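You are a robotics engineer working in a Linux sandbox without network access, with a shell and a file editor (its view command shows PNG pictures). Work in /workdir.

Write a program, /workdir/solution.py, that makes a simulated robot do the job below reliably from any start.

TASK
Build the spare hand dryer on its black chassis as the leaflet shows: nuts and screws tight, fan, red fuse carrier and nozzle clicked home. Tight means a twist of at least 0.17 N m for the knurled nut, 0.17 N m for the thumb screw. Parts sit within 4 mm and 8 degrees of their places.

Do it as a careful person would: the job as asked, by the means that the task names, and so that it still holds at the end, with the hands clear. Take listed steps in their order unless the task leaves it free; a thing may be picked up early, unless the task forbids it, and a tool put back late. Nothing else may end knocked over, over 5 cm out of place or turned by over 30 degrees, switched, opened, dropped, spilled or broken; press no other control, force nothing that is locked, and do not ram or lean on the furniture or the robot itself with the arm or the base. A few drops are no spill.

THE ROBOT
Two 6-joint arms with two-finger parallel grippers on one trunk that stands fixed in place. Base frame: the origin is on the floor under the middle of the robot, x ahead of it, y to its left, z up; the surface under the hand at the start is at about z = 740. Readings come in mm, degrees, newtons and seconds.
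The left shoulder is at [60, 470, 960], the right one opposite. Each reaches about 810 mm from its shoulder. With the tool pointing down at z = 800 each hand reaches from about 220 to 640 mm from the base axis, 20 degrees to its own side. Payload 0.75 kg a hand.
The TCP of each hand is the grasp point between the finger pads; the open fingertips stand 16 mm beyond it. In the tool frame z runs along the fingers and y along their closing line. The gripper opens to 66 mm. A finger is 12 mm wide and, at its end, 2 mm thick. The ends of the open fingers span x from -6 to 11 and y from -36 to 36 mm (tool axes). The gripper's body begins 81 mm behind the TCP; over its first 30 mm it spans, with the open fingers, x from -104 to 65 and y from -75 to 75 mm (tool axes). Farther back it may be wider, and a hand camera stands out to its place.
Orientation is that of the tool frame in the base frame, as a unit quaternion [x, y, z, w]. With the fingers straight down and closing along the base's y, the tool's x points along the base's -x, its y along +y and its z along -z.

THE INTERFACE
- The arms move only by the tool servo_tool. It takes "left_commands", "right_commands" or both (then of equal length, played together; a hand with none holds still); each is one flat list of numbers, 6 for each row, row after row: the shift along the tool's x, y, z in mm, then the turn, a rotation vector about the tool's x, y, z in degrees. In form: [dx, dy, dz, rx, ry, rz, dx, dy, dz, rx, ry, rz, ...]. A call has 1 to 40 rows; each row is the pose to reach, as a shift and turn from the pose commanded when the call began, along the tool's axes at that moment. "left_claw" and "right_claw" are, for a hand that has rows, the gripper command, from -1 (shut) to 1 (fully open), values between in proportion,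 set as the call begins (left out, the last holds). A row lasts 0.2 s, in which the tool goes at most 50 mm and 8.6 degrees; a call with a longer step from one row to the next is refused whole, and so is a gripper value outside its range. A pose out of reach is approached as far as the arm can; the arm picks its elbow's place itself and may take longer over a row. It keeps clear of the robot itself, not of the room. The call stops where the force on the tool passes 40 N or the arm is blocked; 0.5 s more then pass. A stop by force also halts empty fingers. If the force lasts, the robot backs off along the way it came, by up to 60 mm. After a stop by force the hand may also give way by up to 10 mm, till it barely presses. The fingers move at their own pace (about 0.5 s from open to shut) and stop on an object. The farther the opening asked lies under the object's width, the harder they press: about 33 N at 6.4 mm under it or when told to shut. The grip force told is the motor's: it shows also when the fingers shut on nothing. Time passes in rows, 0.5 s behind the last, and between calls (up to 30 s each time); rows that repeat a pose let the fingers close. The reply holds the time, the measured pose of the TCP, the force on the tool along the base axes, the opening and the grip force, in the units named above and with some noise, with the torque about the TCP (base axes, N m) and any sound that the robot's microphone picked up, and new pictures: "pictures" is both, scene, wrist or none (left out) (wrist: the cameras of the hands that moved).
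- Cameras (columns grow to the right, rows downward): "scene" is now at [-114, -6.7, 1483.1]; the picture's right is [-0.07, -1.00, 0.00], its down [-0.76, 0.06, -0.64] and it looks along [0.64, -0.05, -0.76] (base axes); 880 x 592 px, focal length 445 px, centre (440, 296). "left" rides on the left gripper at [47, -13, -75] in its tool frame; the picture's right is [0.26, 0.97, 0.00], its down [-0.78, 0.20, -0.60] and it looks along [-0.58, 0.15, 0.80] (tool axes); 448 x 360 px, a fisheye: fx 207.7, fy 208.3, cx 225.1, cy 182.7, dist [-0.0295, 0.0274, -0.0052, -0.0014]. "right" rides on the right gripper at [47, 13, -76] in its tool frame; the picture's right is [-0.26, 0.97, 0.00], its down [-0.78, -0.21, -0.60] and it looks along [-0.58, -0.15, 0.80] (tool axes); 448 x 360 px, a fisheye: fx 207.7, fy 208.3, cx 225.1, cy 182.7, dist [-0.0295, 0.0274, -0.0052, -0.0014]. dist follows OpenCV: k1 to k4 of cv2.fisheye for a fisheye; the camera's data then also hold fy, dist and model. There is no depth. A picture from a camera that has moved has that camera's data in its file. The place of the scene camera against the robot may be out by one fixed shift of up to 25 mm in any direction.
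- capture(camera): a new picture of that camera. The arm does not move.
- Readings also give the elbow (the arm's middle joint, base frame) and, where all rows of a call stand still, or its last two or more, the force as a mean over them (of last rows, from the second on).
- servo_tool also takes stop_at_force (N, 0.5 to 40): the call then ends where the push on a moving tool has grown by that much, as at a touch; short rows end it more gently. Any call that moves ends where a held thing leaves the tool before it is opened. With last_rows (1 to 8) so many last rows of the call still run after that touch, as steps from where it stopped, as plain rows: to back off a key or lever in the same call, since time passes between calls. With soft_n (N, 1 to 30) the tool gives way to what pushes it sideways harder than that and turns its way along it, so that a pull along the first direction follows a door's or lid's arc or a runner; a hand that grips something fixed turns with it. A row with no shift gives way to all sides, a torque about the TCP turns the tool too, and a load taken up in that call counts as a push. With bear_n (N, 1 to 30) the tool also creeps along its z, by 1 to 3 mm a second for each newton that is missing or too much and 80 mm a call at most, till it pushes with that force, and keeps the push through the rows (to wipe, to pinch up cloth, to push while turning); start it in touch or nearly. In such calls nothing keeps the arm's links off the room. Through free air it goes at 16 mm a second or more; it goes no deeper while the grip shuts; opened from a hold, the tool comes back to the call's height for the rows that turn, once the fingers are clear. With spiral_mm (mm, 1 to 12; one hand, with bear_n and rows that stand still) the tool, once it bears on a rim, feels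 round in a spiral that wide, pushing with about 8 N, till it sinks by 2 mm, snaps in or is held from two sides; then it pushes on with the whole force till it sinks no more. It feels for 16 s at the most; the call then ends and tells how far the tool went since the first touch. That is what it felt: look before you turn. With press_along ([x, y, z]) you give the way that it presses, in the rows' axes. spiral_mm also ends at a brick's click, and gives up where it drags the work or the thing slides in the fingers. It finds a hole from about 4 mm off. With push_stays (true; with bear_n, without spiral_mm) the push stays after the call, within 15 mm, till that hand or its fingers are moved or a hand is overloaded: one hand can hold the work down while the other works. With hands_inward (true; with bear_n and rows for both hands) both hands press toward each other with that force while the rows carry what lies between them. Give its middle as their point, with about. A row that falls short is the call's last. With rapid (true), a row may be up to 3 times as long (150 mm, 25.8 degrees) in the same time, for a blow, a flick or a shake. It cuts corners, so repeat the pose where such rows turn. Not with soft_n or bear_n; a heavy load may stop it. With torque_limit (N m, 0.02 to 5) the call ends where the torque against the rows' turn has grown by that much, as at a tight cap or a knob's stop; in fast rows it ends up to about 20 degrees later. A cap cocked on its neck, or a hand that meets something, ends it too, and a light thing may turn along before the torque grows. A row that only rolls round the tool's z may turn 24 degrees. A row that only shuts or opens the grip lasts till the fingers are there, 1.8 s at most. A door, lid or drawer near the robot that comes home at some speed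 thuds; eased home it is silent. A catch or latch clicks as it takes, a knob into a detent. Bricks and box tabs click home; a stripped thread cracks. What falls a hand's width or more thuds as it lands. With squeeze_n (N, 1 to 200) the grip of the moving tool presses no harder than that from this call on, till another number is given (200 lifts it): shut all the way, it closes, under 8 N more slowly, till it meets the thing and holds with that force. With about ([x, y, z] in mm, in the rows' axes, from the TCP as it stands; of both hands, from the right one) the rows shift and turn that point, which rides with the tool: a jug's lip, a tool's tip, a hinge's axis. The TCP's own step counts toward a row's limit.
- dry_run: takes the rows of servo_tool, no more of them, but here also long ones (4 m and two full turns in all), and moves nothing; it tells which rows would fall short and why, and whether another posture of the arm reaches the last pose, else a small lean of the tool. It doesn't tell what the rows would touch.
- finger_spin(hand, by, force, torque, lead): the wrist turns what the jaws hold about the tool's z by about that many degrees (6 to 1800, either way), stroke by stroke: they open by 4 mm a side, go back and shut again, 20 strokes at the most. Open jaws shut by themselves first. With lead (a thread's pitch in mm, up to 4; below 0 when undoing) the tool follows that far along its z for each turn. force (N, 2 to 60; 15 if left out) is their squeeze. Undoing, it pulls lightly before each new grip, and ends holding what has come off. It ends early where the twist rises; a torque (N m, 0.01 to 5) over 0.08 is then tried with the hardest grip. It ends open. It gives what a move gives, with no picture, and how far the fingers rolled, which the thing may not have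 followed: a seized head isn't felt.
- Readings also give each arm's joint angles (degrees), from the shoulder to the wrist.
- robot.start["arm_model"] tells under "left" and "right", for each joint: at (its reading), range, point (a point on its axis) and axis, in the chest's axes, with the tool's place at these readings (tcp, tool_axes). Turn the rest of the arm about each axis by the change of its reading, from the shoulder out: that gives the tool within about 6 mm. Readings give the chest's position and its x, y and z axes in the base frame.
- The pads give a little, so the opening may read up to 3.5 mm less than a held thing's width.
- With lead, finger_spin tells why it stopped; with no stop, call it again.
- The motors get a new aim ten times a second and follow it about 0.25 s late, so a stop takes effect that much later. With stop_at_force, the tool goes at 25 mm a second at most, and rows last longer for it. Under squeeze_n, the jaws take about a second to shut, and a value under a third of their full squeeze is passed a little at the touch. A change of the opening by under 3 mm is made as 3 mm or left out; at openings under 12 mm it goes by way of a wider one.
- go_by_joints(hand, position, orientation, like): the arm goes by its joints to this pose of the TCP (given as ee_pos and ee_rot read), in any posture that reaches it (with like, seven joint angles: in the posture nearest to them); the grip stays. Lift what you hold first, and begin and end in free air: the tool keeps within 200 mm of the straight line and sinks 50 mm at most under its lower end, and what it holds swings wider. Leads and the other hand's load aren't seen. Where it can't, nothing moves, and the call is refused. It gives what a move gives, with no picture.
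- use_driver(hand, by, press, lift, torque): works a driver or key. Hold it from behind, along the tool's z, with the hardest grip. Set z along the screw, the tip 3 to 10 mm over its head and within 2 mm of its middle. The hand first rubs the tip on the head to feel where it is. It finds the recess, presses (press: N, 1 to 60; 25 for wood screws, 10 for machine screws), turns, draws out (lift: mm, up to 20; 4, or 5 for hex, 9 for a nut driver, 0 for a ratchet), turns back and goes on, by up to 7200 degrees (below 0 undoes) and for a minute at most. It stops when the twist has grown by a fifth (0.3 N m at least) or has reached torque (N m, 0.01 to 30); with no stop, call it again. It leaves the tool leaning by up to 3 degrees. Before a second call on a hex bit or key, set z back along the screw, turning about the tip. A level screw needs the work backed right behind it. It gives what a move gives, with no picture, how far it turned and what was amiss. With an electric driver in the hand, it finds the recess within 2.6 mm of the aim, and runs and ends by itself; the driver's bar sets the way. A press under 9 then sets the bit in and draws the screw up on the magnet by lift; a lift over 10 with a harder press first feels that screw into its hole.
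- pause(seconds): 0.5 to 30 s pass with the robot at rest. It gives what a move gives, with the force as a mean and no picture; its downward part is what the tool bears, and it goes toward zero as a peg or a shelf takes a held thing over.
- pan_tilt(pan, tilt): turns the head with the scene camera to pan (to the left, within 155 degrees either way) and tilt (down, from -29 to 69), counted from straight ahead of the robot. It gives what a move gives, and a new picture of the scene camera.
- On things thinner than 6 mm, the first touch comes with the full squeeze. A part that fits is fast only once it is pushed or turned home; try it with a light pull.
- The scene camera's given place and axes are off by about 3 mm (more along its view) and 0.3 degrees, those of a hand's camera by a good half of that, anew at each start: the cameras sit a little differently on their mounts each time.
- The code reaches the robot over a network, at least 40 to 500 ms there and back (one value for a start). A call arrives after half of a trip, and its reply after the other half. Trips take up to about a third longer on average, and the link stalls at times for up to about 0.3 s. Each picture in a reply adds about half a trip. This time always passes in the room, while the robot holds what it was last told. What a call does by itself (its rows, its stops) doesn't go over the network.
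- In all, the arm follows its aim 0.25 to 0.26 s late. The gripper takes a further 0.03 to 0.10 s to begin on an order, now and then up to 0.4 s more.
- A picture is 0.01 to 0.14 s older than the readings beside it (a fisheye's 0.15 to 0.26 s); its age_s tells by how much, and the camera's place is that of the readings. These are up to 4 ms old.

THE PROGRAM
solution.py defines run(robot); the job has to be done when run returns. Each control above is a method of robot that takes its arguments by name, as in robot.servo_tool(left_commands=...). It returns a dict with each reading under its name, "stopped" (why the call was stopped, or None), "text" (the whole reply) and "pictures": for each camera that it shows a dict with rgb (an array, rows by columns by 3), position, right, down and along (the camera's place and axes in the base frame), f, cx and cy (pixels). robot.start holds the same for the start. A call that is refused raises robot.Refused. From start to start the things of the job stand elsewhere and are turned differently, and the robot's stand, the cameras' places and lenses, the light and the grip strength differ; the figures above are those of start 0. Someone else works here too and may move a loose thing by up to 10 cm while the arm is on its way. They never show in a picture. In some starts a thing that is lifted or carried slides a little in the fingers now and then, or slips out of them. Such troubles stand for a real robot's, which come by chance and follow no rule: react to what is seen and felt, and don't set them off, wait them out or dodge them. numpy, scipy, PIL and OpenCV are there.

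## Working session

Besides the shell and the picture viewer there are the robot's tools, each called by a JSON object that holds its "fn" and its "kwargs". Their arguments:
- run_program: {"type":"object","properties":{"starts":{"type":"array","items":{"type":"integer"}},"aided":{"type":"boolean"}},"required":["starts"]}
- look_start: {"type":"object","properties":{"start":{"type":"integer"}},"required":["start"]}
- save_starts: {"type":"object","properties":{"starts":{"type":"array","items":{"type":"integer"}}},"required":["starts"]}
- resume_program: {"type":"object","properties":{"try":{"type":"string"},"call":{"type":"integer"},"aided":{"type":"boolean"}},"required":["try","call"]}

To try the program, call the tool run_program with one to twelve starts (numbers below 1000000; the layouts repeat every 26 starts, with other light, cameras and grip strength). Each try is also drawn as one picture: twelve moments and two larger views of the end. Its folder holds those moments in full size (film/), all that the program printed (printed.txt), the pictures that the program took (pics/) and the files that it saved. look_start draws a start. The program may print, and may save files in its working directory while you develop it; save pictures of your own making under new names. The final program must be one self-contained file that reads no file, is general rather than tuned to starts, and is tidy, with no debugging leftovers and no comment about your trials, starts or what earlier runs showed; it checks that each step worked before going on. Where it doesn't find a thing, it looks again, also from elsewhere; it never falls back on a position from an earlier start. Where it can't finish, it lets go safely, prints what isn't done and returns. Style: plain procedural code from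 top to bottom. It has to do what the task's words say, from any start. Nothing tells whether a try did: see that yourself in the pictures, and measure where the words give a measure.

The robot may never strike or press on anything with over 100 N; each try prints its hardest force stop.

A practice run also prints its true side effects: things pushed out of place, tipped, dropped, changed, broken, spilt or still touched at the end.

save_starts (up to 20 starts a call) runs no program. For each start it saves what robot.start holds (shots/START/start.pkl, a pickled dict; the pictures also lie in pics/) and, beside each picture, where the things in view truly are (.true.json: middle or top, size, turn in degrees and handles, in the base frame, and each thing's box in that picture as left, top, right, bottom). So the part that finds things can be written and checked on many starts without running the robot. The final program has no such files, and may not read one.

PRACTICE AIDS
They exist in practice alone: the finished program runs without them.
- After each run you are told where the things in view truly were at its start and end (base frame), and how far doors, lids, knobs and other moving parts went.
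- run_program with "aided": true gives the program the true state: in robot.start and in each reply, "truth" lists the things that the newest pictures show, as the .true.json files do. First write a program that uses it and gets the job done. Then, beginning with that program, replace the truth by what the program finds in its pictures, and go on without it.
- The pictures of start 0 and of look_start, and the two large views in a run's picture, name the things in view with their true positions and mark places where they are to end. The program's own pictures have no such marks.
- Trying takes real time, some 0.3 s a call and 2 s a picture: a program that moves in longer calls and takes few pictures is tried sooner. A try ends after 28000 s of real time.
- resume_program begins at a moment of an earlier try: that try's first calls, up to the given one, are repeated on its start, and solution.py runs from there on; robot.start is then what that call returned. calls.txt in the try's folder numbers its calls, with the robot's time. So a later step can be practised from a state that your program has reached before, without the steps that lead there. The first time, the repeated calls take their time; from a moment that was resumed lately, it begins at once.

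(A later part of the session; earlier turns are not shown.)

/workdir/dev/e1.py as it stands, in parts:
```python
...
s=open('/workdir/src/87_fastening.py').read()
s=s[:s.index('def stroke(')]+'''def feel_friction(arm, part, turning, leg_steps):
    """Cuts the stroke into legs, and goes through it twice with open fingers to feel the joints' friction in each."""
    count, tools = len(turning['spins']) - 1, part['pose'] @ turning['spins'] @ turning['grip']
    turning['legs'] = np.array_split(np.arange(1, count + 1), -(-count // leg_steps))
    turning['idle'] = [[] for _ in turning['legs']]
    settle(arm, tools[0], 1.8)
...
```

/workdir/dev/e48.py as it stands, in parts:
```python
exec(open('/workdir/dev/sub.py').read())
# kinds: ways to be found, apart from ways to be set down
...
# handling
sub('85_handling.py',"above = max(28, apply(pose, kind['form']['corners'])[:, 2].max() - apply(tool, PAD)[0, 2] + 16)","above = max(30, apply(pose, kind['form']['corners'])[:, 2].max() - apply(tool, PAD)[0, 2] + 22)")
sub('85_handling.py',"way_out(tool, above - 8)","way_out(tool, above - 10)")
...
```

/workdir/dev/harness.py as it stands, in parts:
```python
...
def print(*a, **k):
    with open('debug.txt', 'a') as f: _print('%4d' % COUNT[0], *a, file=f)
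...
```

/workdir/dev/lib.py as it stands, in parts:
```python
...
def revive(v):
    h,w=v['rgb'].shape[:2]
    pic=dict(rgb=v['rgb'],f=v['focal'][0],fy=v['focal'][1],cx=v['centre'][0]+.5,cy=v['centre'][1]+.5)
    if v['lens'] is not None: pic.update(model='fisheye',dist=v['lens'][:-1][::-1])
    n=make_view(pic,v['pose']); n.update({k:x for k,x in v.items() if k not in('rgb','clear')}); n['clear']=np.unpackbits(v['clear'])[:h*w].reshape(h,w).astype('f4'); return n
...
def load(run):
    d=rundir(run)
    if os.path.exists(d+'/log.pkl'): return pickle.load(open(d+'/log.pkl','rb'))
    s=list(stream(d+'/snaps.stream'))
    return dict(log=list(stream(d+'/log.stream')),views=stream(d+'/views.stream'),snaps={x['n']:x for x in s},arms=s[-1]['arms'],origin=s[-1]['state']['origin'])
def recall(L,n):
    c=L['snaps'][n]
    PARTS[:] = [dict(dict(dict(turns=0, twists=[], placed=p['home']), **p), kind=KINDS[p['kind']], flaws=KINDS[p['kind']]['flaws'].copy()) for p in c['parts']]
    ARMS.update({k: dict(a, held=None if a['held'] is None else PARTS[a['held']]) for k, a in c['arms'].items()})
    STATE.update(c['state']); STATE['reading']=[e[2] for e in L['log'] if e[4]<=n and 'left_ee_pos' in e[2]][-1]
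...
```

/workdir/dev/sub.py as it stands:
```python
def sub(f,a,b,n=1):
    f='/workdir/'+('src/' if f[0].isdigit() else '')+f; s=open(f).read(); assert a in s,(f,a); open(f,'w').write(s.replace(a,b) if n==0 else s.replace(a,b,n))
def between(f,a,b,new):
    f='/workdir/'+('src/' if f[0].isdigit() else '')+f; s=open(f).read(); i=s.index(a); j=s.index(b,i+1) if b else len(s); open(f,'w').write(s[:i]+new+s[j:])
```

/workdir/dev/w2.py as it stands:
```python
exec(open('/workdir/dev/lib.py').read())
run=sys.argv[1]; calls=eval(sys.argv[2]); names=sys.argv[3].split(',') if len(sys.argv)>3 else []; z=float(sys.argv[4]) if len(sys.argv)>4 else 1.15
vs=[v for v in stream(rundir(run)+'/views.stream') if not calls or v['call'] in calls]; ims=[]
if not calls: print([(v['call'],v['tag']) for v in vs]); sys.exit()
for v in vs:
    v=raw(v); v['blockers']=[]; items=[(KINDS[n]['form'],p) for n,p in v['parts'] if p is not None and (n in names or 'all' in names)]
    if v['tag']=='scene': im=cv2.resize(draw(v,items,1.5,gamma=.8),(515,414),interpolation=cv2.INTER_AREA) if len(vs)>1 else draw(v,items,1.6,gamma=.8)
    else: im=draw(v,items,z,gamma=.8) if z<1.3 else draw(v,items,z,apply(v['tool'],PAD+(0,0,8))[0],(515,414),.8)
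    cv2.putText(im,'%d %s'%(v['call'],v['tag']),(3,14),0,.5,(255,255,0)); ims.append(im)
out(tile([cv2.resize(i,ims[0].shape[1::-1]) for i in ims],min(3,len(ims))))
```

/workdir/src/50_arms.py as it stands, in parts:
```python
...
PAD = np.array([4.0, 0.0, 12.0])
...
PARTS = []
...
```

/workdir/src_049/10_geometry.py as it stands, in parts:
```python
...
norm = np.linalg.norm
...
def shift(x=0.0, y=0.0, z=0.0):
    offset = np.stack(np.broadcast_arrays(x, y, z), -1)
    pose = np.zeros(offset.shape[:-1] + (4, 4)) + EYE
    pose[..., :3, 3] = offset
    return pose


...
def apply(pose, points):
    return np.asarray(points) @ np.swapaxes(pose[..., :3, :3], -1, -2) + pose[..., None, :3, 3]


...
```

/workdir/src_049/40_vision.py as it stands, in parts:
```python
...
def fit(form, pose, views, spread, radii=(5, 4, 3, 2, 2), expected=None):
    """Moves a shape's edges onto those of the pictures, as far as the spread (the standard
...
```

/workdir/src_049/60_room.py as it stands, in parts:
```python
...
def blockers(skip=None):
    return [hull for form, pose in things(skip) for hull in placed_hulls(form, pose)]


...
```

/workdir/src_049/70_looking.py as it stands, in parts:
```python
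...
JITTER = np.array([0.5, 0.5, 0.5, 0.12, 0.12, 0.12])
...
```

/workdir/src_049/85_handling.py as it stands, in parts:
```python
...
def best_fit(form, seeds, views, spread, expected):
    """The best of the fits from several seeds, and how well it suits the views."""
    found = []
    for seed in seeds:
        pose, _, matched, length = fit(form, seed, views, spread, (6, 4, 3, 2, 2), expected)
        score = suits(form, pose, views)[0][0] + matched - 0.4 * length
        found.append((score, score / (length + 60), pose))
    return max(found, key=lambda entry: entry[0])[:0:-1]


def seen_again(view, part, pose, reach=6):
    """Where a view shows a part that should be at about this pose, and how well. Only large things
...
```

{"fn": "run_program", "kwargs": {"starts": [260,264,267,269,270,272,275,278,279,285,262,273], "aided": true}}

```text
start 260: the program ran to its end; ended at 4556 s after 1514 calls; force stops 0; side effects: none; picture: runs/049_start260/film.png
truly, at the start (base frame, mm): motor middle [508.0, 186.0, 774.0], turned -6.0 degrees; dryer cover middle [547.0, -397.0, 802.0], turned -13.0 degrees; heater cassette middle [395.0, 118.0, 777.0], turned -90.0 degrees; sensor board middle [463.0, 356.0, 746.0], turned 15.0 degrees; air filter middle [317.0, 250.0, 777.0], turned -29.0 degrees; capacitor middle [500.0, 246.0, 775.0], turned -152.0 degrees; motor mount middle [328.0, -167.0, 755.0], turned -133.0 degrees; motor mount middle [337.0, 8.0, 755.0], turned 116.0 degrees; fan wheel middle [575.0, 94.0, 758.0], turned 167.0 degrees; fuse carrier middle [646.0, 109.0, 756.0], turned 141.0 degrees; nozzle middle [360.0, -375.0, 762.0], turned -90.0 degrees; knurled nut middle [627.0, 201.0, 756.0], turned -52.0 degrees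; thumb screw middle [348.0, -59.0, 760.0], turned -27.0 degrees; knurled nut middle [497.0, 47.0, 756.0], turned -100.0 degrees; thumb screw middle [360.0, -283.0, 764.0], turned 90.0 degrees; grey work board middle [485.0, -70.0, 751.0], turned -90.0 degrees
truly, at the end (base frame, mm): dryer cover middle [526.0, -68.0, 806.0], turned -91.0 degrees; nozzle middle [490.0, -68.0, 857.0], turned -91.0 degrees; thumb screw middle [613.0, -1.0, 845.0], turned 54.0 degrees; thumb screw middle [439.0, -136.0, 845.0], turned 60.0 degrees
real 9096

start 264: the program ran to its end; ended at 3531 s after 1374 calls; force stops 0; side effects: none; picture: runs/049_start264/film.png
truly, at the start (base frame, mm): motor middle [644.0, 375.0, 774.0], turned 94.0 degrees; dryer cover middle [547.0, -279.0, 802.0], turned 86.0 degrees; heater cassette middle [537.0, 249.0, 777.0], turned -4.0 degrees; sensor board middle [356.0, 325.0, 776.0], turned -45.0 degrees; air filter middle [387.0, 216.0, 777.0], turned 31.0 degrees; capacitor middle [358.0, 463.0, 752.0], turned 178.0 degrees; motor mount middle [441.0, -85.0, 755.0], turned 171.0 degrees; motor mount middle [635.0, 198.0, 755.0], turned 107.0 degrees; fan wheel middle [519.0, 426.0, 757.0], turned 141.0 degrees; fuse carrier middle [431.0, 250.0, 756.0], turned 83.0 degrees; nozzle middle [345.0, -296.0, 762.0], turned 87.0 degrees; knurled nut middle [329.0, 232.0, 756.0], turned 104.0 degrees; thumb screw middle [392.0, -35.0, 760.0], turned 88.0 degrees; knurled nut middle [306.0, 59.0, 752.0], turned 163.0 degrees; thumb screw middle [369.0, -219.0, 761.0], turned -180.0 degrees; grey work board middle [485.0, 30.0, 751.0], turned -90.0 degrees
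truly, at the end (base frame, mm): dryer cover middle [518.0, 25.0, 806.0], turned -90.0 degrees; heater cassette middle [488.0, 24.0, 781.0], turned -90.0 degrees; nozzle middle [482.0, 24.0, 857.0], turned -90.0 degrees; thumb screw middle [605.0, 93.0, 845.0], turned 39.0 degrees; thumb screw middle [433.0, -45.0, 845.0], turned -44.0 degrees
real 6787

start 267: the program ran to its end; ended at 3805 s after 1474 calls; force stops 0; side effects: none; picture: runs/049_start267/film.png
truly, at the start (base frame, mm): motor middle [628.0, 285.0, 774.0], turned -47.0 degrees; dryer cover middle [530.0, -265.0, 802.0], turned -90.0 degrees; heater cassette middle [497.0, 357.0, 777.0], turned 45.0 degrees; sensor board middle [602.0, 148.0, 776.0], turned -154.0 degrees; air filter middle [340.0, 272.0, 777.0], turned 126.0 degrees; capacitor middle [320.0, 77.0, 775.0], turned -4.0 degrees; motor mount middle [344.0, 334.0, 755.0], turned -59.0 degrees; motor mount middle [358.0, -66.0, 755.0], turned -15.0 degrees; fan wheel middle [310.0, 12.0, 757.0], turned -1.0 degrees; fuse carrier middle [480.0, 217.0, 756.0], turned -93.0 degrees; nozzle middle [364.0, -302.0, 762.0], turned 138.0 degrees; knurled nut middle [345.0, 136.0, 756.0], turned -89.0 degrees; thumb screw middle [393.0, -162.0, 760.0], turned -65.0 degrees; knurled nut middle [394.0, 271.0, 756.0], turned -92.0 degrees; thumb screw middle [360.0, -233.0, 764.0], turned 90.0 degrees; grey work board middle [485.0, -20.0, 751.0], turned -90.0 degrees
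truly, at the end (base frame, mm): dryer cover middle [525.0, -18.0, 806.0], turned -89.0 degrees; nozzle middle [489.0, -19.0, 857.0], turned 92.0 degrees; thumb screw middle [610.0, 53.0, 845.0], turned 53.0 degrees; thumb screw middle [441.0, -89.0, 845.0], turned -26.0 degrees
real 8018

start 269: the program ran to its end; ended at 4431 s after 1517 calls; force stops 0; side effects: none; picture: runs/049_start269/film.png
truly, at the start (base frame, mm): motor middle [555.0, 228.0, 774.0], turned -72.0 degrees; dryer cover middle [483.0, -431.0, 802.0], turned -163.0 degrees; heater cassette middle [464.0, 127.0, 777.0], turned 83.0 degrees; sensor board middle [388.0, 298.0, 750.0], turned 49.0 degrees; air filter middle [290.0, 218.0, 777.0], turned 110.0 degrees; capacitor middle [268.0, 21.0, 775.0], turned 107.0 degrees; motor mount middle [388.0, 105.0, 755.0], turned -164.0 degrees; motor mount middle [534.0, 123.0, 755.0], turned 73.0 degrees; fan wheel middle [534.0, 31.0, 758.0], turned 73.0 degrees; fuse carrier middle [429.0, 39.0, 756.0], turned 141.0 degrees; nozzle middle [292.0, -390.0, 762.0], turned -89.0 degrees; knurled nut middle [580.0, 95.0, 756.0], turned -112.0 degrees; thumb screw middle [319.0, -209.0, 760.0], turned 107.0 degrees; knurled nut middle [289.0, 269.0, 756.0], turned -25.0 degrees; thumb screw middle [310.0, -333.0, 764.0], turned 90.0 degrees; grey work board middle [435.0, -120.0, 751.0], turned -90.0 degrees
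truly, at the end (base frame, mm): motor middle [517.0, -114.0, 802.0], turned -88.0 degrees; dryer cover middle [471.0, -114.0, 806.0], turned -88.0 degrees; heater cassette middle [440.0, -116.0, 781.0], turned 92.0 degrees; sensor board middle [396.0, -116.0, 781.0], turned 92.0 degrees; air filter middle [445.0, -181.0, 781.0], turned -88.0 degrees; capacitor middle [456.0, -52.0, 779.0], turned 19.0 degrees; motor mount middle [519.0, -170.0, 771.0], turned 98.0 degrees; fan wheel middle [517.0, -114.0, 823.0], turned -179.0 degrees; fuse carrier middle [401.0, -56.0, 769.0], turned 93.0 degrees; nozzle middle [435.0, -115.0, 857.0], turned -88.0 degrees; knurled nut middle [519.0, -171.0, 788.0], turned 158.0 degrees; thumb screw middle [555.0, -43.0, 845.0], turned 81.0 degrees; thumb screw middle [387.0, -186.0, 845.0], turned 94.0 degrees
real 8489

start 270: the program ran to its end; ended at 3693 s after 1399 calls; force stops 0; side effects: none; picture: runs/049_start270/film.png
truly, at the start (base frame, mm): motor middle [566.0, 314.0, 774.0], turned 31.0 degrees; dryer cover middle [480.0, -251.0, 802.0], turned 166.0 degrees; heater cassette middle [346.0, 262.0, 777.0], turned -116.0 degrees; sensor board middle [390.0, 177.0, 776.0], turned 28.0 degrees; air filter middle [446.0, 463.0, 748.0], turned 47.0 degrees; capacitor middle [309.0, 375.0, 775.0], turned -2.0 degrees; motor mount middle [416.0, 229.0, 755.0], turned 134.0 degrees; motor mount middle [354.0, 385.0, 755.0], turned -147.0 degrees; fan wheel middle [550.0, 182.0, 758.0], turned 90.0 degrees; fuse carrier middle [420.0, 417.0, 756.0], turned 43.0 degrees; nozzle middle [294.0, -284.0, 762.0], turned -83.0 degrees; knurled nut middle [293.0, 36.0, 756.0], turned -119.0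 degrees; thumb screw middle [268.0, -142.0, 760.0], turned 149.0 degrees; knurled nut middle [266.0, 327.0, 756.0], turned 18.0 degrees; thumb screw middle [320.0, -219.0, 761.0], turned -1.0 degrees; grey work board middle [435.0, 30.0, 751.0], turned -90.0 degrees
truly, at the end (base frame, mm): dryer cover middle [472.0, 30.0, 806.0], turned -90.0 degrees; heater cassette middle [440.0, 29.0, 781.0], turned 91.0 degrees; sensor board middle [397.0, 28.0, 781.0], turned 91.0 degrees; nozzle middle [436.0, 30.0, 857.0], turned 91.0 degrees; thumb screw middle [557.0, 99.0, 845.0], turned -175.0 degrees; thumb screw middle [386.0, -40.0, 845.0], turned 35.0 degrees
real 7402

start 272: the program ran to its end; ended at 3390 s after 1338 calls; force stops 1, the hardest at 40 N; side effects: none; picture: runs/049_start272/film.png
truly, at the start (base frame, mm): motor middle [652.0, 394.0, 774.0], turned -23.0 degrees; dryer cover middle [525.0, -264.0, 802.0], turned -1.0 degrees; heater cassette middle [538.0, 298.0, 777.0], turned -67.0 degrees; sensor board middle [427.0, 198.0, 776.0], turned -161.0 degrees; air filter middle [383.0, 305.0, 777.0], turned -109.0 degrees; capacitor middle [326.0, 178.0, 775.0], turned -161.0 degrees; motor mount middle [407.0, 408.0, 755.0], turned 36.0 degrees; motor mount middle [438.0, 243.0, 755.0], turned 4.0 degrees; fan wheel middle [600.0, 182.0, 758.0], turned 90.0 degrees; fuse carrier middle [362.0, -63.0, 756.0], turned 66.0 degrees; nozzle middle [369.0, -296.0, 762.0], turned -37.0 degrees; knurled nut middle [481.0, 411.0, 756.0], turned -54.0 degrees; thumb screw middle [305.0, -168.0, 751.0], turned 64.0 degrees; knurled nut middle [598.0, 313.0, 756.0], turned 112.0 degrees; thumb screw middle [358.0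, -220.0, 760.0], turned 22.0 degrees; grey work board middle [485.0, 30.0, 751.0], turned -90.0 degrees
truly, at the end (base frame, mm): dryer cover middle [519.0, 28.0, 806.0], turned -88.0 degrees; heater cassette middle [488.0, 27.0, 781.0], turned -88.0 degrees; nozzle middle [483.0, 27.0, 857.0], turned -88.0 degrees; thumb screw middle [603.0, 101.0, 845.0], turned 120.0 degrees; thumb screw middle [435.0, -42.0, 845.0], turned -85.0 degrees
real 6643

start 275: the program ran to its end; ended at 3988 s after 1510 calls; force stops 1, the hardest at 40 N; side effects: none; picture: runs/049_start275/film.png
truly, at the start (base frame, mm): motor middle [630.0, 237.0, 774.0], turned 39.0 degrees; dryer cover middle [530.0, -315.0, 802.0], turned -90.0 degrees; heater cassette middle [322.0, 222.0, 777.0], turned 77.0 degrees; sensor board middle [419.0, 202.0, 776.0], turned 147.0 degrees; air filter middle [442.0, 80.0, 777.0], turned 49.0 degrees; capacitor middle [510.0, 45.0, 775.0], turned 110.0 degrees; motor mount middle [630.0, 137.0, 755.0], turned 50.0 degrees; motor mount middle [491.0, 328.0, 751.0], turned -71.0 degrees; fan wheel middle [637.0, 71.0, 758.0], turned -60.0 degrees; fuse carrier middle [354.0, -78.0, 756.0], turned 116.0 degrees; nozzle middle [375.0, -378.0, 762.0], turned 164.0 degrees; knurled nut middle [435.0, 328.0, 752.0], turned 37.0 degrees; thumb screw middle [307.0, 30.0, 751.0], turned -53.0 degrees; knurled nut middle [320.0, -35.0, 756.0], turned -10.0 degrees; thumb screw middle [360.0, -283.0, 764.0], turned 90.0 degrees; grey work board middle [485.0, -70.0, 751.0], turned -90.0 degrees
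truly, at the end (base frame, mm): dryer cover middle [519.0, -65.0, 806.0], turned -88.0 degrees; nozzle middle [483.0, -66.0, 857.0], turned -87.0 degrees; thumb screw middle [604.0, 7.0, 845.0], turned 12.0 degrees; thumb screw middle [436.0, -136.0, 845.0], turned -36.0 degrees
real 7983

start 278: the program ran to its end; ended at 4405 s after 1496 calls; force stops 1, the hardest at 40 N; side effects: none; picture: runs/049_start278/film.png
truly, at the start (base frame, mm): motor middle [516.0, 336.0, 774.0], turned 107.0 degrees; dryer cover middle [480.0, -265.0, 802.0], turned -90.0 degrees; heater cassette middle [431.0, 246.0, 777.0], turned 119.0 degrees; sensor board middle [281.0, 73.0, 776.0], turned 90.0 degrees; air filter middle [481.0, 164.0, 777.0], turned 74.0 degrees; capacitor middle [352.0, 361.0, 775.0], turned -170.0 degrees; motor mount middle [426.0, -129.0, 755.0], turned 97.0 degrees; motor mount middle [277.0, 131.0, 755.0], turned 10.0 degrees; fan wheel middle [283.0, -73.0, 758.0], turned -46.0 degrees; fuse carrier middle [558.0, 114.0, 756.0], turned 80.0 degrees; nozzle middle [294.0, -306.0, 762.0], turned -159.0 degrees; knurled nut middle [395.0, 347.0, 756.0], turned 158.0 degrees; thumb screw middle [337.0, -146.0, 761.0], turned -40.0 degrees; knurled nut middle [322.0, 130.0, 756.0], turned -32.0 degrees; thumb screw middle [345.0, -233.0, 760.0], turned -177.0 degrees; dryer chassis middle [470.0, -20.0, 795.0], turned -90.0 degrees
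truly, at the end (base frame, mm): dryer cover middle [473.0, -18.0, 806.0], turned -91.0 degrees; nozzle middle [437.0, -18.0, 858.0], turned 89.0 degrees; thumb screw middle [386.0, -86.0, 845.0], turned -113.0 degrees; thumb screw middle [560.0, 50.0, 845.0], turned 63.0 degrees
real 8769

start 279: the program ran to its end; ended at 3811 s after 1476 calls; force stops 1, the hardest at 40 N; side effects: none; picture: runs/049_start279/film.png
truly, at the start (base frame, mm): motor middle [673.0, 311.0, 774.0], turned 168.0 degrees; dryer cover middle [562.0, -198.0, 802.0], turned -8.0 degrees; heater cassette middle [556.0, 409.0, 777.0], turned -165.0 degrees; sensor board middle [700.0, 206.0, 776.0], turned -73.0 degrees; air filter middle [544.0, 348.0, 777.0], turned 55.0 degrees; capacitor middle [448.0, 240.0, 775.0], turned 106.0 degrees; motor mount middle [539.0, 249.0, 755.0], turned -82.0 degrees; motor mount middle [407.0, 68.0, 755.0], turned 170.0 degrees; fan wheel middle [632.0, 194.0, 758.0], turned -35.0 degrees; fuse carrier middle [403.0, -88.0, 756.0], turned 107.0 degrees; nozzle middle [410.0, -275.0, 762.0], turned -90.0 degrees; knurled nut middle [384.0, 244.0, 756.0], turned 135.0 degrees; thumb screw middle [357.0, 197.0, 751.0], turned -58.0 degrees; knurled nut middle [412.0, 396.0, 756.0], turned -38.0 degrees; thumb screw middle [410.0, -183.0, 764.0], turned 90.0 degrees; grey work board middle [535.0, 30.0, 751.0], turned -90.0 degrees
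truly, at the end (base frame, mm): dryer cover middle [557.0, 31.0, 806.0], turned -98.0 degrees; nozzle middle [521.0, 36.0, 858.0], turned 82.0 degrees; thumb screw middle [652.0, 88.0, 845.0], turned -120.0 degrees; thumb screw middle [463.0, -26.0, 845.0], turned 162.0 degrees
real 8090

start 285: the program ran to its end; ended at 3540 s after 1319 calls; force stops 0; side effects: none; picture: runs/049_start285/film.png
truly, at the start (base frame, mm): motor middle [562.0, 358.0, 774.0], turned 105.0 degrees; dryer cover middle [461.0, -306.0, 802.0], turned -87.0 degrees; heater cassette middle [412.0, 238.0, 777.0], turned -9.0 degrees; sensor board middle [318.0, 342.0, 776.0], turned -118.0 degrees; air filter middle [412.0, 330.0, 777.0], turned -39.0 degrees; capacitor middle [351.0, 282.0, 775.0], turned -78.0 degrees; motor mount middle [255.0, 155.0, 750.0], turned -90.0 degrees; motor mount middle [550.0, 163.0, 755.0], turned 36.0 degrees; fan wheel middle [283.0, 29.0, 758.0], turned 77.0 degrees; fuse carrier middle [598.0, 151.0, 756.0], turned -98.0 degrees; nozzle middle [298.0, -259.0, 762.0], turned 152.0 degrees; knurled nut middle [566.0, 220.0, 756.0], turned 103.0 degrees; thumb screw middle [294.0, -334.0, 760.0], turned 169.0 degrees; knurled nut middle [309.0, 173.0, 756.0], turned -88.0 degrees; thumb screw middle [310.0, -183.0, 764.0], turned 90.0 degrees; grey work board middle [435.0, 30.0, 751.0], turned -90.0 degrees
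truly, at the end (base frame, mm): dryer cover middle [488.0, 36.0, 806.0], turned -95.0 degrees; heater cassette middle [455.0, 40.0, 781.0], turned -94.0 degrees; sensor board middle [412.0, 44.0, 781.0], turned 85.0 degrees; nozzle middle [452.0, 39.0, 857.0], turned 85.0 degrees; thumb screw middle [396.0, -25.0, 845.0], turned -131.0 degrees; thumb screw middle [578.0, 99.0, 845.0], turned 178.0 degrees
real 7276

start 262: the program ran to its end; ended at 4160 s after 1467 calls; force stops 0; side effects: none; picture: runs/049_start262/film.png
truly, at the start (base frame, mm): motor middle [628.0, 315.0, 774.0], turned -173.0 degrees; dryer cover middle [530.0, -215.0, 802.0], turned -90.0 degrees; heater cassette middle [510.0, 359.0, 777.0], turned 52.0 degrees; sensor board middle [348.0, 74.0, 776.0], turned 112.0 degrees; air filter middle [316.0, 414.0, 777.0], turned -19.0 degrees; capacitor middle [647.0, 97.0, 775.0], turned -180.0 degrees; motor mount middle [376.0, 399.0, 755.0], turned 15.0 degrees; motor mount middle [608.0, 147.0, 755.0], turned -100.0 degrees; fan wheel middle [511.0, 248.0, 758.0], turned 7.0 degrees; fuse carrier middle [438.0, 244.0, 756.0], turned 84.0 degrees; nozzle middle [364.0, -315.0, 762.0], turned -17.0 degrees; knurled nut middle [595.0, 411.0, 756.0], turned -40.0 degrees; thumb screw middle [326.0, -107.0, 761.0], turned -101.0 degrees; knurled nut middle [306.0, 322.0, 752.0], turned 63.0 degrees; thumb screw middle [394.0, -181.0, 761.0], turned 92.0 degrees; grey work board middle [485.0, 30.0, 751.0], turned -90.0 degrees
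truly, at the end (base frame, mm): dryer cover middle [521.0, 27.0, 806.0], turned -90.0 degrees; heater cassette middle [489.0, 26.0, 781.0], turned 90.0 degrees; nozzle middle [485.0, 27.0, 858.0], turned 89.0 degrees; thumb screw middle [435.0, -42.0, 845.0], turned 11.0 degrees; thumb screw middle [606.0, 96.0, 845.0], turned 71.0 degrees
real 7829

start 273: the program ran to its end; ended at 4172 s after 1369 calls; force stops 0; side effects: none; picture: runs/049_start273/film.png
truly, at the start (base frame, mm): motor middle [615.0, 314.0, 774.0], turned -3.0 degrees; dryer cover middle [534.0, -358.0, 802.0], turned 164.0 degrees; heater cassette middle [487.0, 250.0, 777.0], turned -33.0 degrees; sensor board middle [335.0, 188.0, 776.0], turned 17.0 degrees; air filter middle [648.0, 207.0, 777.0], turned -156.0 degrees; capacitor middle [316.0, 90.0, 775.0], turned -130.0 degrees; motor mount middle [486.0, -190.0, 755.0], turned -64.0 degrees; motor mount middle [398.0, 125.0, 755.0], turned 89.0 degrees; fan wheel middle [627.0, 81.0, 758.0], turned -35.0 degrees; fuse carrier middle [539.0, 50.0, 756.0], turned -85.0 degrees; nozzle middle [365.0, -411.0, 762.0], turned 72.0 degrees; knurled nut middle [350.0, 234.0, 756.0], turned 12.0 degrees; thumb screw middle [345.0, -13.0, 760.0], turned 65.0 degrees; knurled nut middle [331.0, 296.0, 756.0], turned -78.0 degrees; thumb screw middle [388.0, -344.0, 760.0], turned -6.0 degrees; grey work board middle [485.0, -70.0, 751.0], turned -90.0 degrees
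truly, at the end (base frame, mm): motor middle [572.0, -69.0, 802.0], turned -91.0 degrees; dryer cover middle [526.0, -68.0, 806.0], turned -90.0 degrees; heater cassette middle [495.0, -68.0, 781.0], turned 89.0 degrees; sensor board middle [450.0, -67.0, 781.0], turned 88.0 degrees; air filter middle [497.0, -133.0, 781.0], turned 89.0 degrees; capacitor middle [514.0, -6.0, 779.0], turned -177.0 degrees; motor mount middle [573.0, -11.0, 771.0], turned 43.0 degrees; fan wheel middle [572.0, -68.0, 823.0], turned 8.0 degrees; fuse carrier middle [459.0, -6.0, 769.0], turned 88.0 degrees; nozzle middle [490.0, -67.0, 858.0], turned -89.0 degrees; knurled nut middle [368.0, 67.0, 756.0], turned -83.0 degrees; thumb screw middle [439.0, -135.0, 845.0], turned -133.0 degrees; knurled nut middle [573.0, -11.0, 788.0], turned -138.0 degrees; thumb screw middle [613.0, 0.0, 845.0], turned -70.0 degrees
real 7523
```

```bash
cd /workdir; for d in runs/049_start*; do echo "== $d"; grep -E "Trouble|FAILED|STOPPED|TRUTH|ABORT|Error|room|aside" $d/debug.txt | grep -v "Trouble: the .* arm was stopped" | cut -c1-150 | sed 's/; the commanded pose.*//; s/ (the readings.*//'; done
```

```text
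== runs/049_start260
1265 Trouble: the thumb screw does not go into its place.
1455 STOPPED stopped in row 11 (right hand): the held thing left the tool
== runs/049_start262
 498   room None ['cover']
 498   aside cover 133
 924 STOPPED stopped in row 11 (right hand): the held thing left the tool
 998 Trouble: the hand cannot get there with the thumb screw held so.
1411 STOPPED stopped in row 5 (left hand): the held thing left the tool
== runs/049_start264
== runs/049_start267
 790 Trouble: the fan wheel has not clicked.
== runs/049_start269
 749 STOPPED stopped in row 7 (right hand): the held thing left the tool
== runs/049_start270
 470 Trouble: the arm does not reach.
 853 Trouble: the fuse carrier does not go into its place.
== runs/049_start272
 217 STOPPED stopped in row 7 (right hand): the force on the tool passed its limit at 40 N
1287 STOPPED stopped in row 5 (right hand): the held thing left the tool
== runs/049_start273
 234 Trouble: the motor is not where it was.
 293 Trouble: the hand cannot get there with the knurled nut held so.
 553 Trouble: the knurled nut is not where it was.
 570 Trouble: the knurled nut is not where it was.
 586 Trouble: the knurled nut is not where it was.
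 602 Trouble: the knurled nut is not where it was.
 616 Trouble: the knurled nut is not where it was.
 638 STOPPED stopped in row 23 (left hand): the held thing left the tool
 638 FAILED knurled nut it does not work
 759 Trouble: the heater cassette is not where it was.
 965 Trouble: the hand cannot get there with the thumb screw held so.
== runs/049_start275
 562 STOPPED stopped in row 1 (left hand): the force on the tool passed its limit at 40 N
== runs/049_start278
 220   room None ['cover']
 220   aside cover 207
1231 STOPPED stopped in row 12 (left hand): the force on the tool passed its limit at 40 N
== runs/049_start279
 175   room None ['cover']
 175   aside cover 82
 522 STOPPED stopped in row 11 (right hand): the force on the tool passed its limit at 40 N
 546   room None ['cover']
 546   aside cover 118
 585   room ((-86.0, -69.0, 83), array([-19.05,  11.  ,   0.  ])) []
== runs/049_start285
 761   room ((86.0, 69.0, 83), array([22.,  0.,  0.])) []
```

```bash
cd /workdir; awk '$1>=225 && $1<=300 || $1>=545 && $1<=645' runs/049_start273/debug.txt | grep -v " leg " | cut -c1-170; python3 dev/w2.py 049_start273 "[234,553,570,586,759,628]" "knurled nut,motor,heater cassette" 2.5
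```

```text
 226    hold [ 0.25 -0.    0.1  -0.19 -0.14  0.1 ] 0.42 43.2 [-0.6  0.3  1.6 -0.3  2.6 -0.2] 0.51
 228    lowered [0.12 0.11 1.13 0.05 0.1  0.16] [-1.3  1.3  5. ]
 231   plan 23 right True 25.0
 234    seen [ 0.55  0.1  -0.    0.01  0.05 -0.87] 0.27
 234 Trouble: the motor is not where it was.
 237    sight chassis [-0.61  0.59  0.28  0.04  0.02 -0.31] 0.84 1226
 239    sight chassis [0.19 0.48 0.08 0.06 0.04 0.01] 0.82 1274
 241   watch motor 0.52
 246   inspect motor [-120.  150.   25.] 2 0.55 0.06
 248   inspect motor [-120.  150.   25.] 3 0.58 0.08
 251   inspect motor [-120.  150.   25.] 4 0.5 0.08
 253   inspect motor [-120.  150.   25.] 5 0.48 0.18
 253   plan 42 right True 25.0
 256    seen [ 0.33 -0.12 -0.02  0.1   0.01 -0.15] 0.59
 262    at [-0.3   0.1  -0.6   0.09  0.23 -0.15]
 265    hold [-0.12 -0.12 -0.01 -0.25 -0.49  0.7 ] 0.69 42.9 [-0.1 -0.2 -0.  -0.2 -0.5  0.8] 0.68
 268    hold [ 0.11 -0.03 -0.02 -0.02  0.16 -0.34] 0.62 42.9 [ 0.5 -0.1 -0.6  0.1  0.2 -0.3] 0.64
 268    sight chassis [-0.69 -0.3   0.54 -0.07  0.24 -0.11] 0.75 877
 273    land [-0.29  0.25 -3.09  0.21 -0.22  0.1 ] 1.1
 275    lowered [-0.2  -0.07 -0.25 -0.04 -0.06  0.07] [-10.7  -7.9   0.4]
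 280    sight chassis [ 0.51 -0.28  0.43  0.01  0.02  0.08] 0.82 1037
 282    sight chassis [-0.56  0.58  0.09  0.01  0.07 -0.1 ] 0.8 1246
 282    seat [ 0.44 -0.64 -0.17  0.16 -0.56 -0.51] 0.76
 282 @ motor clock 861 real 1336 cpu 166 rss 339
 282 Done: motor.
 284   plan 76 left True 35.0
 287    seen [-0.33  0.32 -0.    0.    0.01 -0.03] 0.44
 290    at [ 0.95 -0.36  0.6  -0.2  -0.45 -0.17]
 293    hold [-0.25  0.04  0.08  0.08 -1.53  0.15] 0.07 21.6 [-1.1  0.2  3.5  0.3  6.3  0.5] 0.31
 293 Trouble: the hand cannot get there with the knurled nut held so.
 296    hold [-0.04  0.03  0.01  0.01 -0.08  0.02] 0.33 21.6 [-0.5  0.2  1.3  0.1  2.4  0.7] 0.39
 546    sight chassis [ 3.32 -2.17  0.34 -0.02  0.1  -0.19] 0.61 946
 548    sight chassis [-1.3  -0.41 -0.24 -0.03 -0.17 -0.09] 0.63 1100
 548    seat [-0.53  0.5   1.47 -0.04  0.49  8.53] 1.0
 548 @ knurled nut clock 1723 real 3515 cpu 188 rss 339
 548 Done: knurled nut.
 550   plan 114 left False 0.0
 553    seen [ 0.81 -0.48 -0.01  0.01 -0.    0.02] 0.27
 553 Trouble: the knurled nut is not where it was.
 556    sight chassis [-0.2  -0.04  0.32  0.02  0.02  0.11] 0.82 1187
 558    sight chassis [ 0.11  0.43 -0.32  0.07 -0.03  0.04] 0.81 1393
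 560   watch knurled nut 0.0
 565   inspect knurled nut [-172.  304.    8.] 2 0.39 0.55
 567   inspect knurled nut [-172.  304.    8.] 3 0.71 0.57
 567   plan 130 left False 0.0
 570    seen [ 0.45  0.33 -0.01 -0.01 -0.   -0.04] 0.18
 570 Trouble: the knurled nut is not where it was.
 573    sight chassis [ 0.21 -0.3   0.33  0.01  0.01 -0.07] 0.83 1181
 575    sight chassis [-0.05  0.35 -0.2   0.06 -0.07  0.12] 0.82 1385
 577   watch knurled nut 0.0
 581   inspect knurled nut [-171.  304.    7.] 2 0.43 0.59
 583   inspect knurled nut [-171.  304.    7.] 3 0.73 0.6
 583   plan 149 left False 5.0
 586    seen [ 0.3  -0.14 -0.    0.    0.    0.02] 0.21
 586 Trouble: the knurled nut is not where it was.
 589    sight chassis [-0.1  -0.14  0.38  0.04  0.03 -0.15] 0.83 1181
 591    sight chassis [ 0.   -0.28 -0.17  0.06 -0.05  0.11] 0.82 1386
 593   watch knurled nut 0.0
 597   inspect knurled nut [-171.  304.    7.] 2 0.38 0.45
 599   inspect knurled nut [-171.  304.    7.] 3 0.75 0.58
 599   plan 165 left False 5.0
 602    seen [-0.35 -0.29 -0.    0.01 -0.    0.06] 0.23
 602 Trouble: the knurled nut is not where it was.
 605    sight chassis [-0.1   0.09  0.38  0.03  0.01 -0.1 ] 0.82 1195
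 607    sight chassis [ 0.22  0.11 -0.35  0.09 -0.04  0.12] 0.82 1383
 609   watch knurled nut 0.0
 613   inspect knurled nut [-171.  304.    7.] 2 0.5 0.58
 613   plan 181 left False 5.0
 616    seen [-0.01  0.12 -0.   -0.01 -0.   -0.05] 0.21
 616 Trouble: the knurled nut is not where it was.
 619    sight chassis [-0.06 -0.14  0.24 -0.02  0.01 -0.14] 0.82 1174
 621    sight chassis [-0.08  0.32 -0.16  0.05 -0.06  0.15] 0.81 1382
 623   watch knurled nut 0.0
 627   inspect knurled nut [-171.  304.    7.] 2 0.43 0.51
 629   inspect knurled nut [-171.  304.    7.] 3 0.75 0.61
 629   plan 197 left False 5.0
 632    seen [ 0.47 -0.34  0.01 -0.01 -0.01  0.01] 1.26
 634    at [-0.14  0.83 -0.3   0.27  0.18  0.37]
 637    hold [-0.21 -0.05  0.05 -0.05  0.23  0.02] 1.37 21.9 [-0.3 -0.   0.2 -0.2  0.2  0.1] 1.38
 638 STOPPED stopped in row 23 (left hand): the held thing left the tool; the commanded pose is now the measured one
 638 Trouble: the left arm was stopped in row 23 (left hand): the held thing left the tool; the commanded pose is now the measured one.
 638 FAILED knurled nut it does not work
 641 @ knurled nut clock 2091 real 3874 cpu 275 rss 339
 641 Done: knurled nut.
 644   watch knurled nut 0.29
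```

View /workdir/pics/m.png

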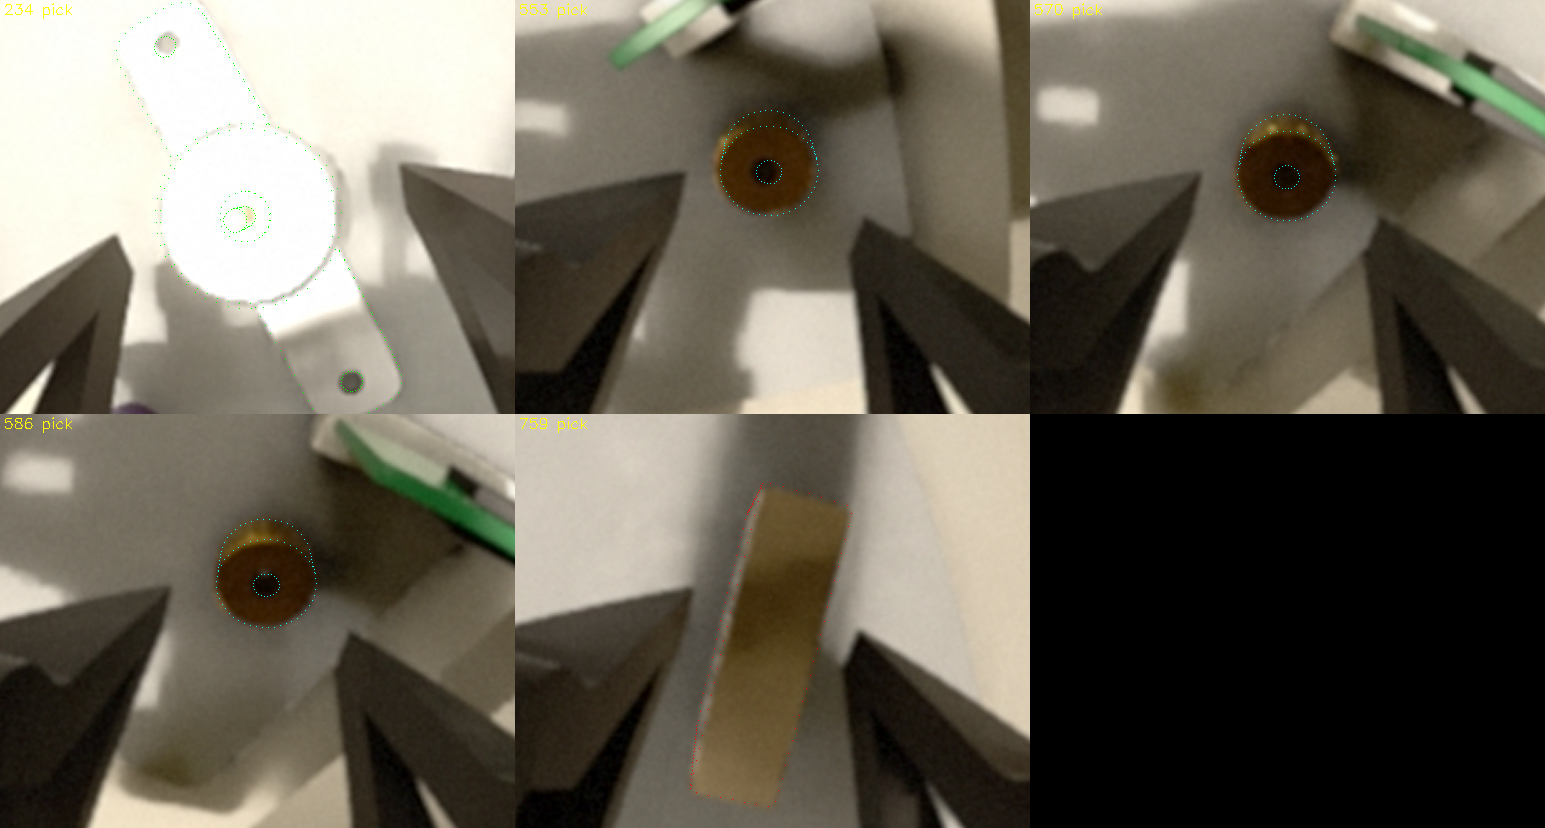

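```bash
cd /workdir; cat > dev/i5.py <<'E'
exec(open('/workdir/dev/lib.py').read())
R=[]
for d in sorted(glob.glob('/workdir/runs/049*'))[int(sys.argv[1])::2]:
    run=os.path.basename(d); L=load(run)
    for v in L['views']:
        if v['tag']!='pick' or v['held']: continue
        recall(L,v['call']); v=revive(v); pad=apply(v['tool'],PAD)[0]
        part=min([p for p in PARTS if p['pose'] is not None and not p['home'] and p['kind']['grips'].size],key=lambda p:norm((apply(p['pose'],p['kind']['middle'] if p['kind']['name']!='cover' else (-36,0,90))[0]-pad)[:2]))
        row=[]
        for off in [(0,0),(35,0),(0,35),(-25,-25)]:
            seen,q=seen_again(v,part,shift(*off)@part['pose'])
            m,l=fit(part['kind']['form'],seen,[dict(v,blockers=blockers(part))],JITTER,[2])[2:]
            row+=[q,m/(l+30)]
        R.append((run[-3:],v['call'],part['kind']['name'],np.array(row)))
pickle.dump(R,open('/tmp/i5_%s.pkl'%sys.argv[1],'wb'))
E
python3 dev/i5.py 0 & python3 dev/i5.py 1; wait; python3 - <<'E'
import pickle,numpy as np
np.set_printoptions(precision=2,suppress=True,linewidth=170)
R=pickle.load(open('/tmp/i5_0.pkl','rb'))+pickle.load(open('/tmp/i5_1.pkl','rb'))
for n in sorted({r[2] for r in R}):
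    A=np.array([r[3] for r in R if r[2]==n])
    print('%-16s'%n,len(A),'q',np.percentile(A[:,0],[0,10,50]),'edge',np.percentile(A[:,1],[0,10,50]),'decoy q',np.percentile(A[:,2::2],[50,90,100]),'edge',np.percentile(A[:,3::2],[50,90,100]))
for r in R:
    if r[3][0]<.4: print(r[:3],r[3][:2])
E
```

```text
air filter       20 q [1.29 1.58 1.74] edge [0.5  0.68 0.76] decoy q [-0.81 -0.1   0.4 ] edge [0.16 0.33 0.44]
capacitor        12 q [0.47 0.93 1.34] edge [0.55 0.58 0.66] decoy q [-0.17  0.25  0.54] edge [0.1  0.24 0.32]
cover            18 q [1.05 1.11 1.27] edge [0.69 0.69 0.73] decoy q [-0.21  0.1   0.2 ] edge [0.17 0.28 0.33]
fan wheel        15 q [1.32 1.48 1.78] edge [0.71 0.77 0.85] decoy q [-0.67 -0.42 -0.08] edge [0.1  0.15 0.18]
fuse carrier     21 q [0.78 1.26 1.47] edge [0.58 0.63 0.71] decoy q [-1.01 -0.4   0.44] edge [0.14 0.26 0.37]
heater cassette  15 q [0.11 0.38 1.43] edge [0.57 0.59 0.69] decoy q [-1.01 -0.03  0.5 ] edge [0.19 0.35 0.41]
knurled nut      40 q [0.21 0.26 1.19] edge [0.54 0.6  0.71] decoy q [-0.84 -0.42  0.13] edge [0.08 0.19 0.27]
motor            19 q [0.27 0.35 0.56] edge [0.5  0.5  0.59] decoy q [-0.49 -0.34 -0.22] edge [0.12 0.18 0.28]
motor mount      29 q [0.48 0.72 1.14] edge [0.47 0.53 0.71] decoy q [-0.55 -0.14  0.31] edge [0.05 0.14 0.34]
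nozzle           19 q [0.54 0.58 0.83] edge [0.48 0.55 0.66] decoy q [-0.42 -0.27 -0.18] edge [0.15 0.22 0.26]
sensor board     14 q [0.49 0.63 0.78] edge [0.57 0.61 0.7 ] decoy q [-0.64 -0.24 -0.14] edge [0.14 0.27 0.35]
thumb screw      32 q [0.62 0.81 1.17] edge [0.4  0.51 0.64] decoy q [-0.62 -0.13  0.58] edge [0.09 0.19 0.26]
('269', 286, 'motor') [0.34 0.5 ]
('275', 895, 'heater cassette') [0.33 0.58]
('273', 211, 'motor') [0.36 0.5 ]
('273', 234, 'motor') [0.27 0.54]
('273', 553, 'knurled nut') [0.27 0.61]
('273', 570, 'knurled nut') [0.21 0.6 ]
('273', 586, 'knurled nut') [0.21 0.6 ]
('273', 602, 'knurled nut') [0.21 0.58]
('273', 616, 'knurled nut') [0.22 0.58]
('273', 759, 'heater cassette') [0.11 0.75]
('285', 268, 'motor') [0.39 0.51]
```

```bash
cd /workdir; python3 - <<'E'
exec(open('/workdir/dev/sub.py').read())
sub('85_handling.py','''    """The best of the fits from several seeds, and how well it suits the views."""''','''    """The best of the fits from several seeds, and how well it suits the views. Glare, shade and
    mirroring may spoil the colours, so a good outline counts by itself."""''')
sub('85_handling.py',"found.append((score, score / (length + 60), pose))","found.append((score, max(score / (length + 60), matched / (length + 30) - 0.15), pose))")
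E
s() { echo "== $1"; awk -v a=$2 -v b=$3 '$1>=a && $1<=b' runs/049_start$1/debug.txt | grep -v " leg " | cut -c1-150; }; s 260 1215 1300; s 262 985 1025; s 273 955 968
```

```text
== 260
1215    land [ 0.55 -0.56  1.77  0.23 -0.23  0.01] 7.6
1216    land [ 2.44  1.68 -0.01  0.59 -0.66  0.07] 4.3
1219    hold [ 0.58  0.02  0.05 -0.01 -0.14 -0.  ] 1.41 22.4 [ 0.  -0.   3.9 -0.   4.7  0. ] 2.05
1219    sight cover [-0.05  0.11  0.39  0.19 -0.14 -0.03] 0.69 505
1221    land [ 1.98  1.46 -4.38  0.37 -0.36 -0.04] 7.7
1223    pull -0.5 3.3 -5.6
1224    pull -0.5 7.8 -3.9
1225    land [-0.5   1.11 -5.09 -0.06  0.02 -0.07] 5.5
1227    pull 0.4 2.3 -5.8
1228    pull 0.4 5.5 -5.6
1229    land [-2.02  0.3  -5.53 -0.24  0.08 -0.07] 5.6
1231    pull 0.7 0.9 -3.5
1232    pull 0.7 5.5 -2.4
1233    land [-1.44  0.54 -5.41 -0.06 -0.14  0.37] 5.6
1235    pull 0.5 2.1 -1.5
1236    pull 0.5 4.7 -1.4
1237    land [ 0.27 -1.98 -5.11 -0.04 -0.14  0.01] 6.0
1239    pull -0.0 3.0 -5.2
1240    pull -0.0 5.5 -4.8
1241    land [ 1.23 -1.56 -5.06 -0.12  0.03 -0.28] 5.2
1243    pull 0.0 1.8 -0.9
1244    pull 0.0 3.9 -1.1
1247    hold [-0.2  -0.01 -0.01  0.01 -0.05 -0.  ] 1.22 22.4 [-1.2  0.1  2.4  0.   1.4  0.5] 1.73
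1247    sight cover [-0.29 -0.06  0.53  0.17 -0.15  0.16] 0.67 504
1248    land [ 2.89  2.54 -3.    0.23 -0.35  0.22] 3.6
1250    pull -0.9 8.3 -4.3
1251    land [-0.49  3.71 -2.84  0.21 -0.54 -0.02] 4.3
1253    pull -1.4 8.7 -2.8
1254    land [-1.9   1.2  -2.96  0.24 -0.7   0.05] 4.2
1256    pull -1.0 6.4 -4.8
1257    land [-0.83 -1.67 -2.91  0.26 -0.5   0.19] 3.7
1259    pull 0.2 5.2 -4.7
1260    land [ 1.87 -2.55 -2.51  0.2  -0.57  0.08] 6.0
1262    pull -0.3 7.9 -5.0
1263    land [ 3.48  0.13 -3.22  0.47 -0.68 -0.23] 6.2
1265    pull 0.4 6.6 -1.8
1265 Trouble: the thumb screw does not go into its place.
1268    hold [ 0.28  0.    0.02 -0.   -0.13 -0.01] 1.14 22.3 [-0.4 -0.1  4.3  0.5 -0.4  0.4] 1.3
1274    lowered [ 2.33  1.24  4.83  0.68 -0.1  -0.24] [-0.2 -3.4  9. ]
1280    sight cover [-0.08  0.02 -0.84  0.06 -0.15 -0.34] 0.75 832
1282    sight cover [-1.11 -0.68  0.6   0.29 -0.04  0.13] 0.75 880
1284   watch thumb screw 0.98
1288   inspect thumb screw [-138.  151.    9.] 2 1.31 0.57
1288   plan 35 right True 20.0
1291    seen [-1.03 -0.37  0.    0.   -0.    0.02] 0.61
1295    at [ 0.12  0.53  0.11  0.1  -0.06  0.09]
1298    hold [ 0.12 -0.19 -0.06 -0.07 -1.28 -0.06] 0.56 22.4 [-1.4 -0.3  2.6 -0.4  4.7  0.5] 0.49
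== 262
 986    seen [-2.23  2.17 -0.01 -0.   -0.01 -0.01] 1.33
 992    at [-0.11  0.53 -1.03  0.27 -0.12 -0.21]
 995    hold [-1.5  -0.09  0.01 -0.02  0.13 -0.04] 1.93 22.5 [-2.8  0.2  2.8 -0.  -8.1  1.7] 1.8
 998    hold [-0.17  0.01 -0.02  0.    0.1   0.01] 0.44 22.3 [-1.   0.5  6.9  0.6 15.  -3.2] 1.11
 998 Trouble: the hand cannot get there with the thumb screw held so.
1002    hold [-0.02  0.02  0.   -0.02 -0.   -0.  ] 1.84 22.3 [-0.6  0.2  1.  -0.5  1.7 -0.4] 1.86
1004    lowered [ 1.8  -2.47  0.24 -0.74 -0.26 -0.22] [0.2 0.6 4.1]
1010    sight cover [-0.62 -0.37 -1.81  0.24 -0.02  0.09] 0.77 859
1012    sight cover [-0.19 -0.64 -0.02 -0.06 -0.02 -0.49] 0.68 945
1014   watch thumb screw 1.0
1018   inspect thumb screw [-158.   18.    9.] 2 1.43 0.49
1018   plan 39 left True 30.0
1020    seen [-0.65 -1.33 -0.01  0.01 -0.    0.35] 1.44
1023    at [ 0.77 -0.03  0.39 -0.05  0.06 -0.03]
== 273
 955   plan 99 right True 40.0
 958    seen [ 0.13  0.37  0.   -0.01  0.    0.  ] 1.01
 962    at [ 0.96  0.66 -0.01  0.21 -0.27 -0.23]
 965    hold [-1.12 -0.03 -0.11 -0.05  1.6   0.11] 1.05 22.4 [  2.3  -0.1 -11.   -0.   -9.   -1. ] 1.6
 965 Trouble: the hand cannot get there with the thumb screw held so.
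```

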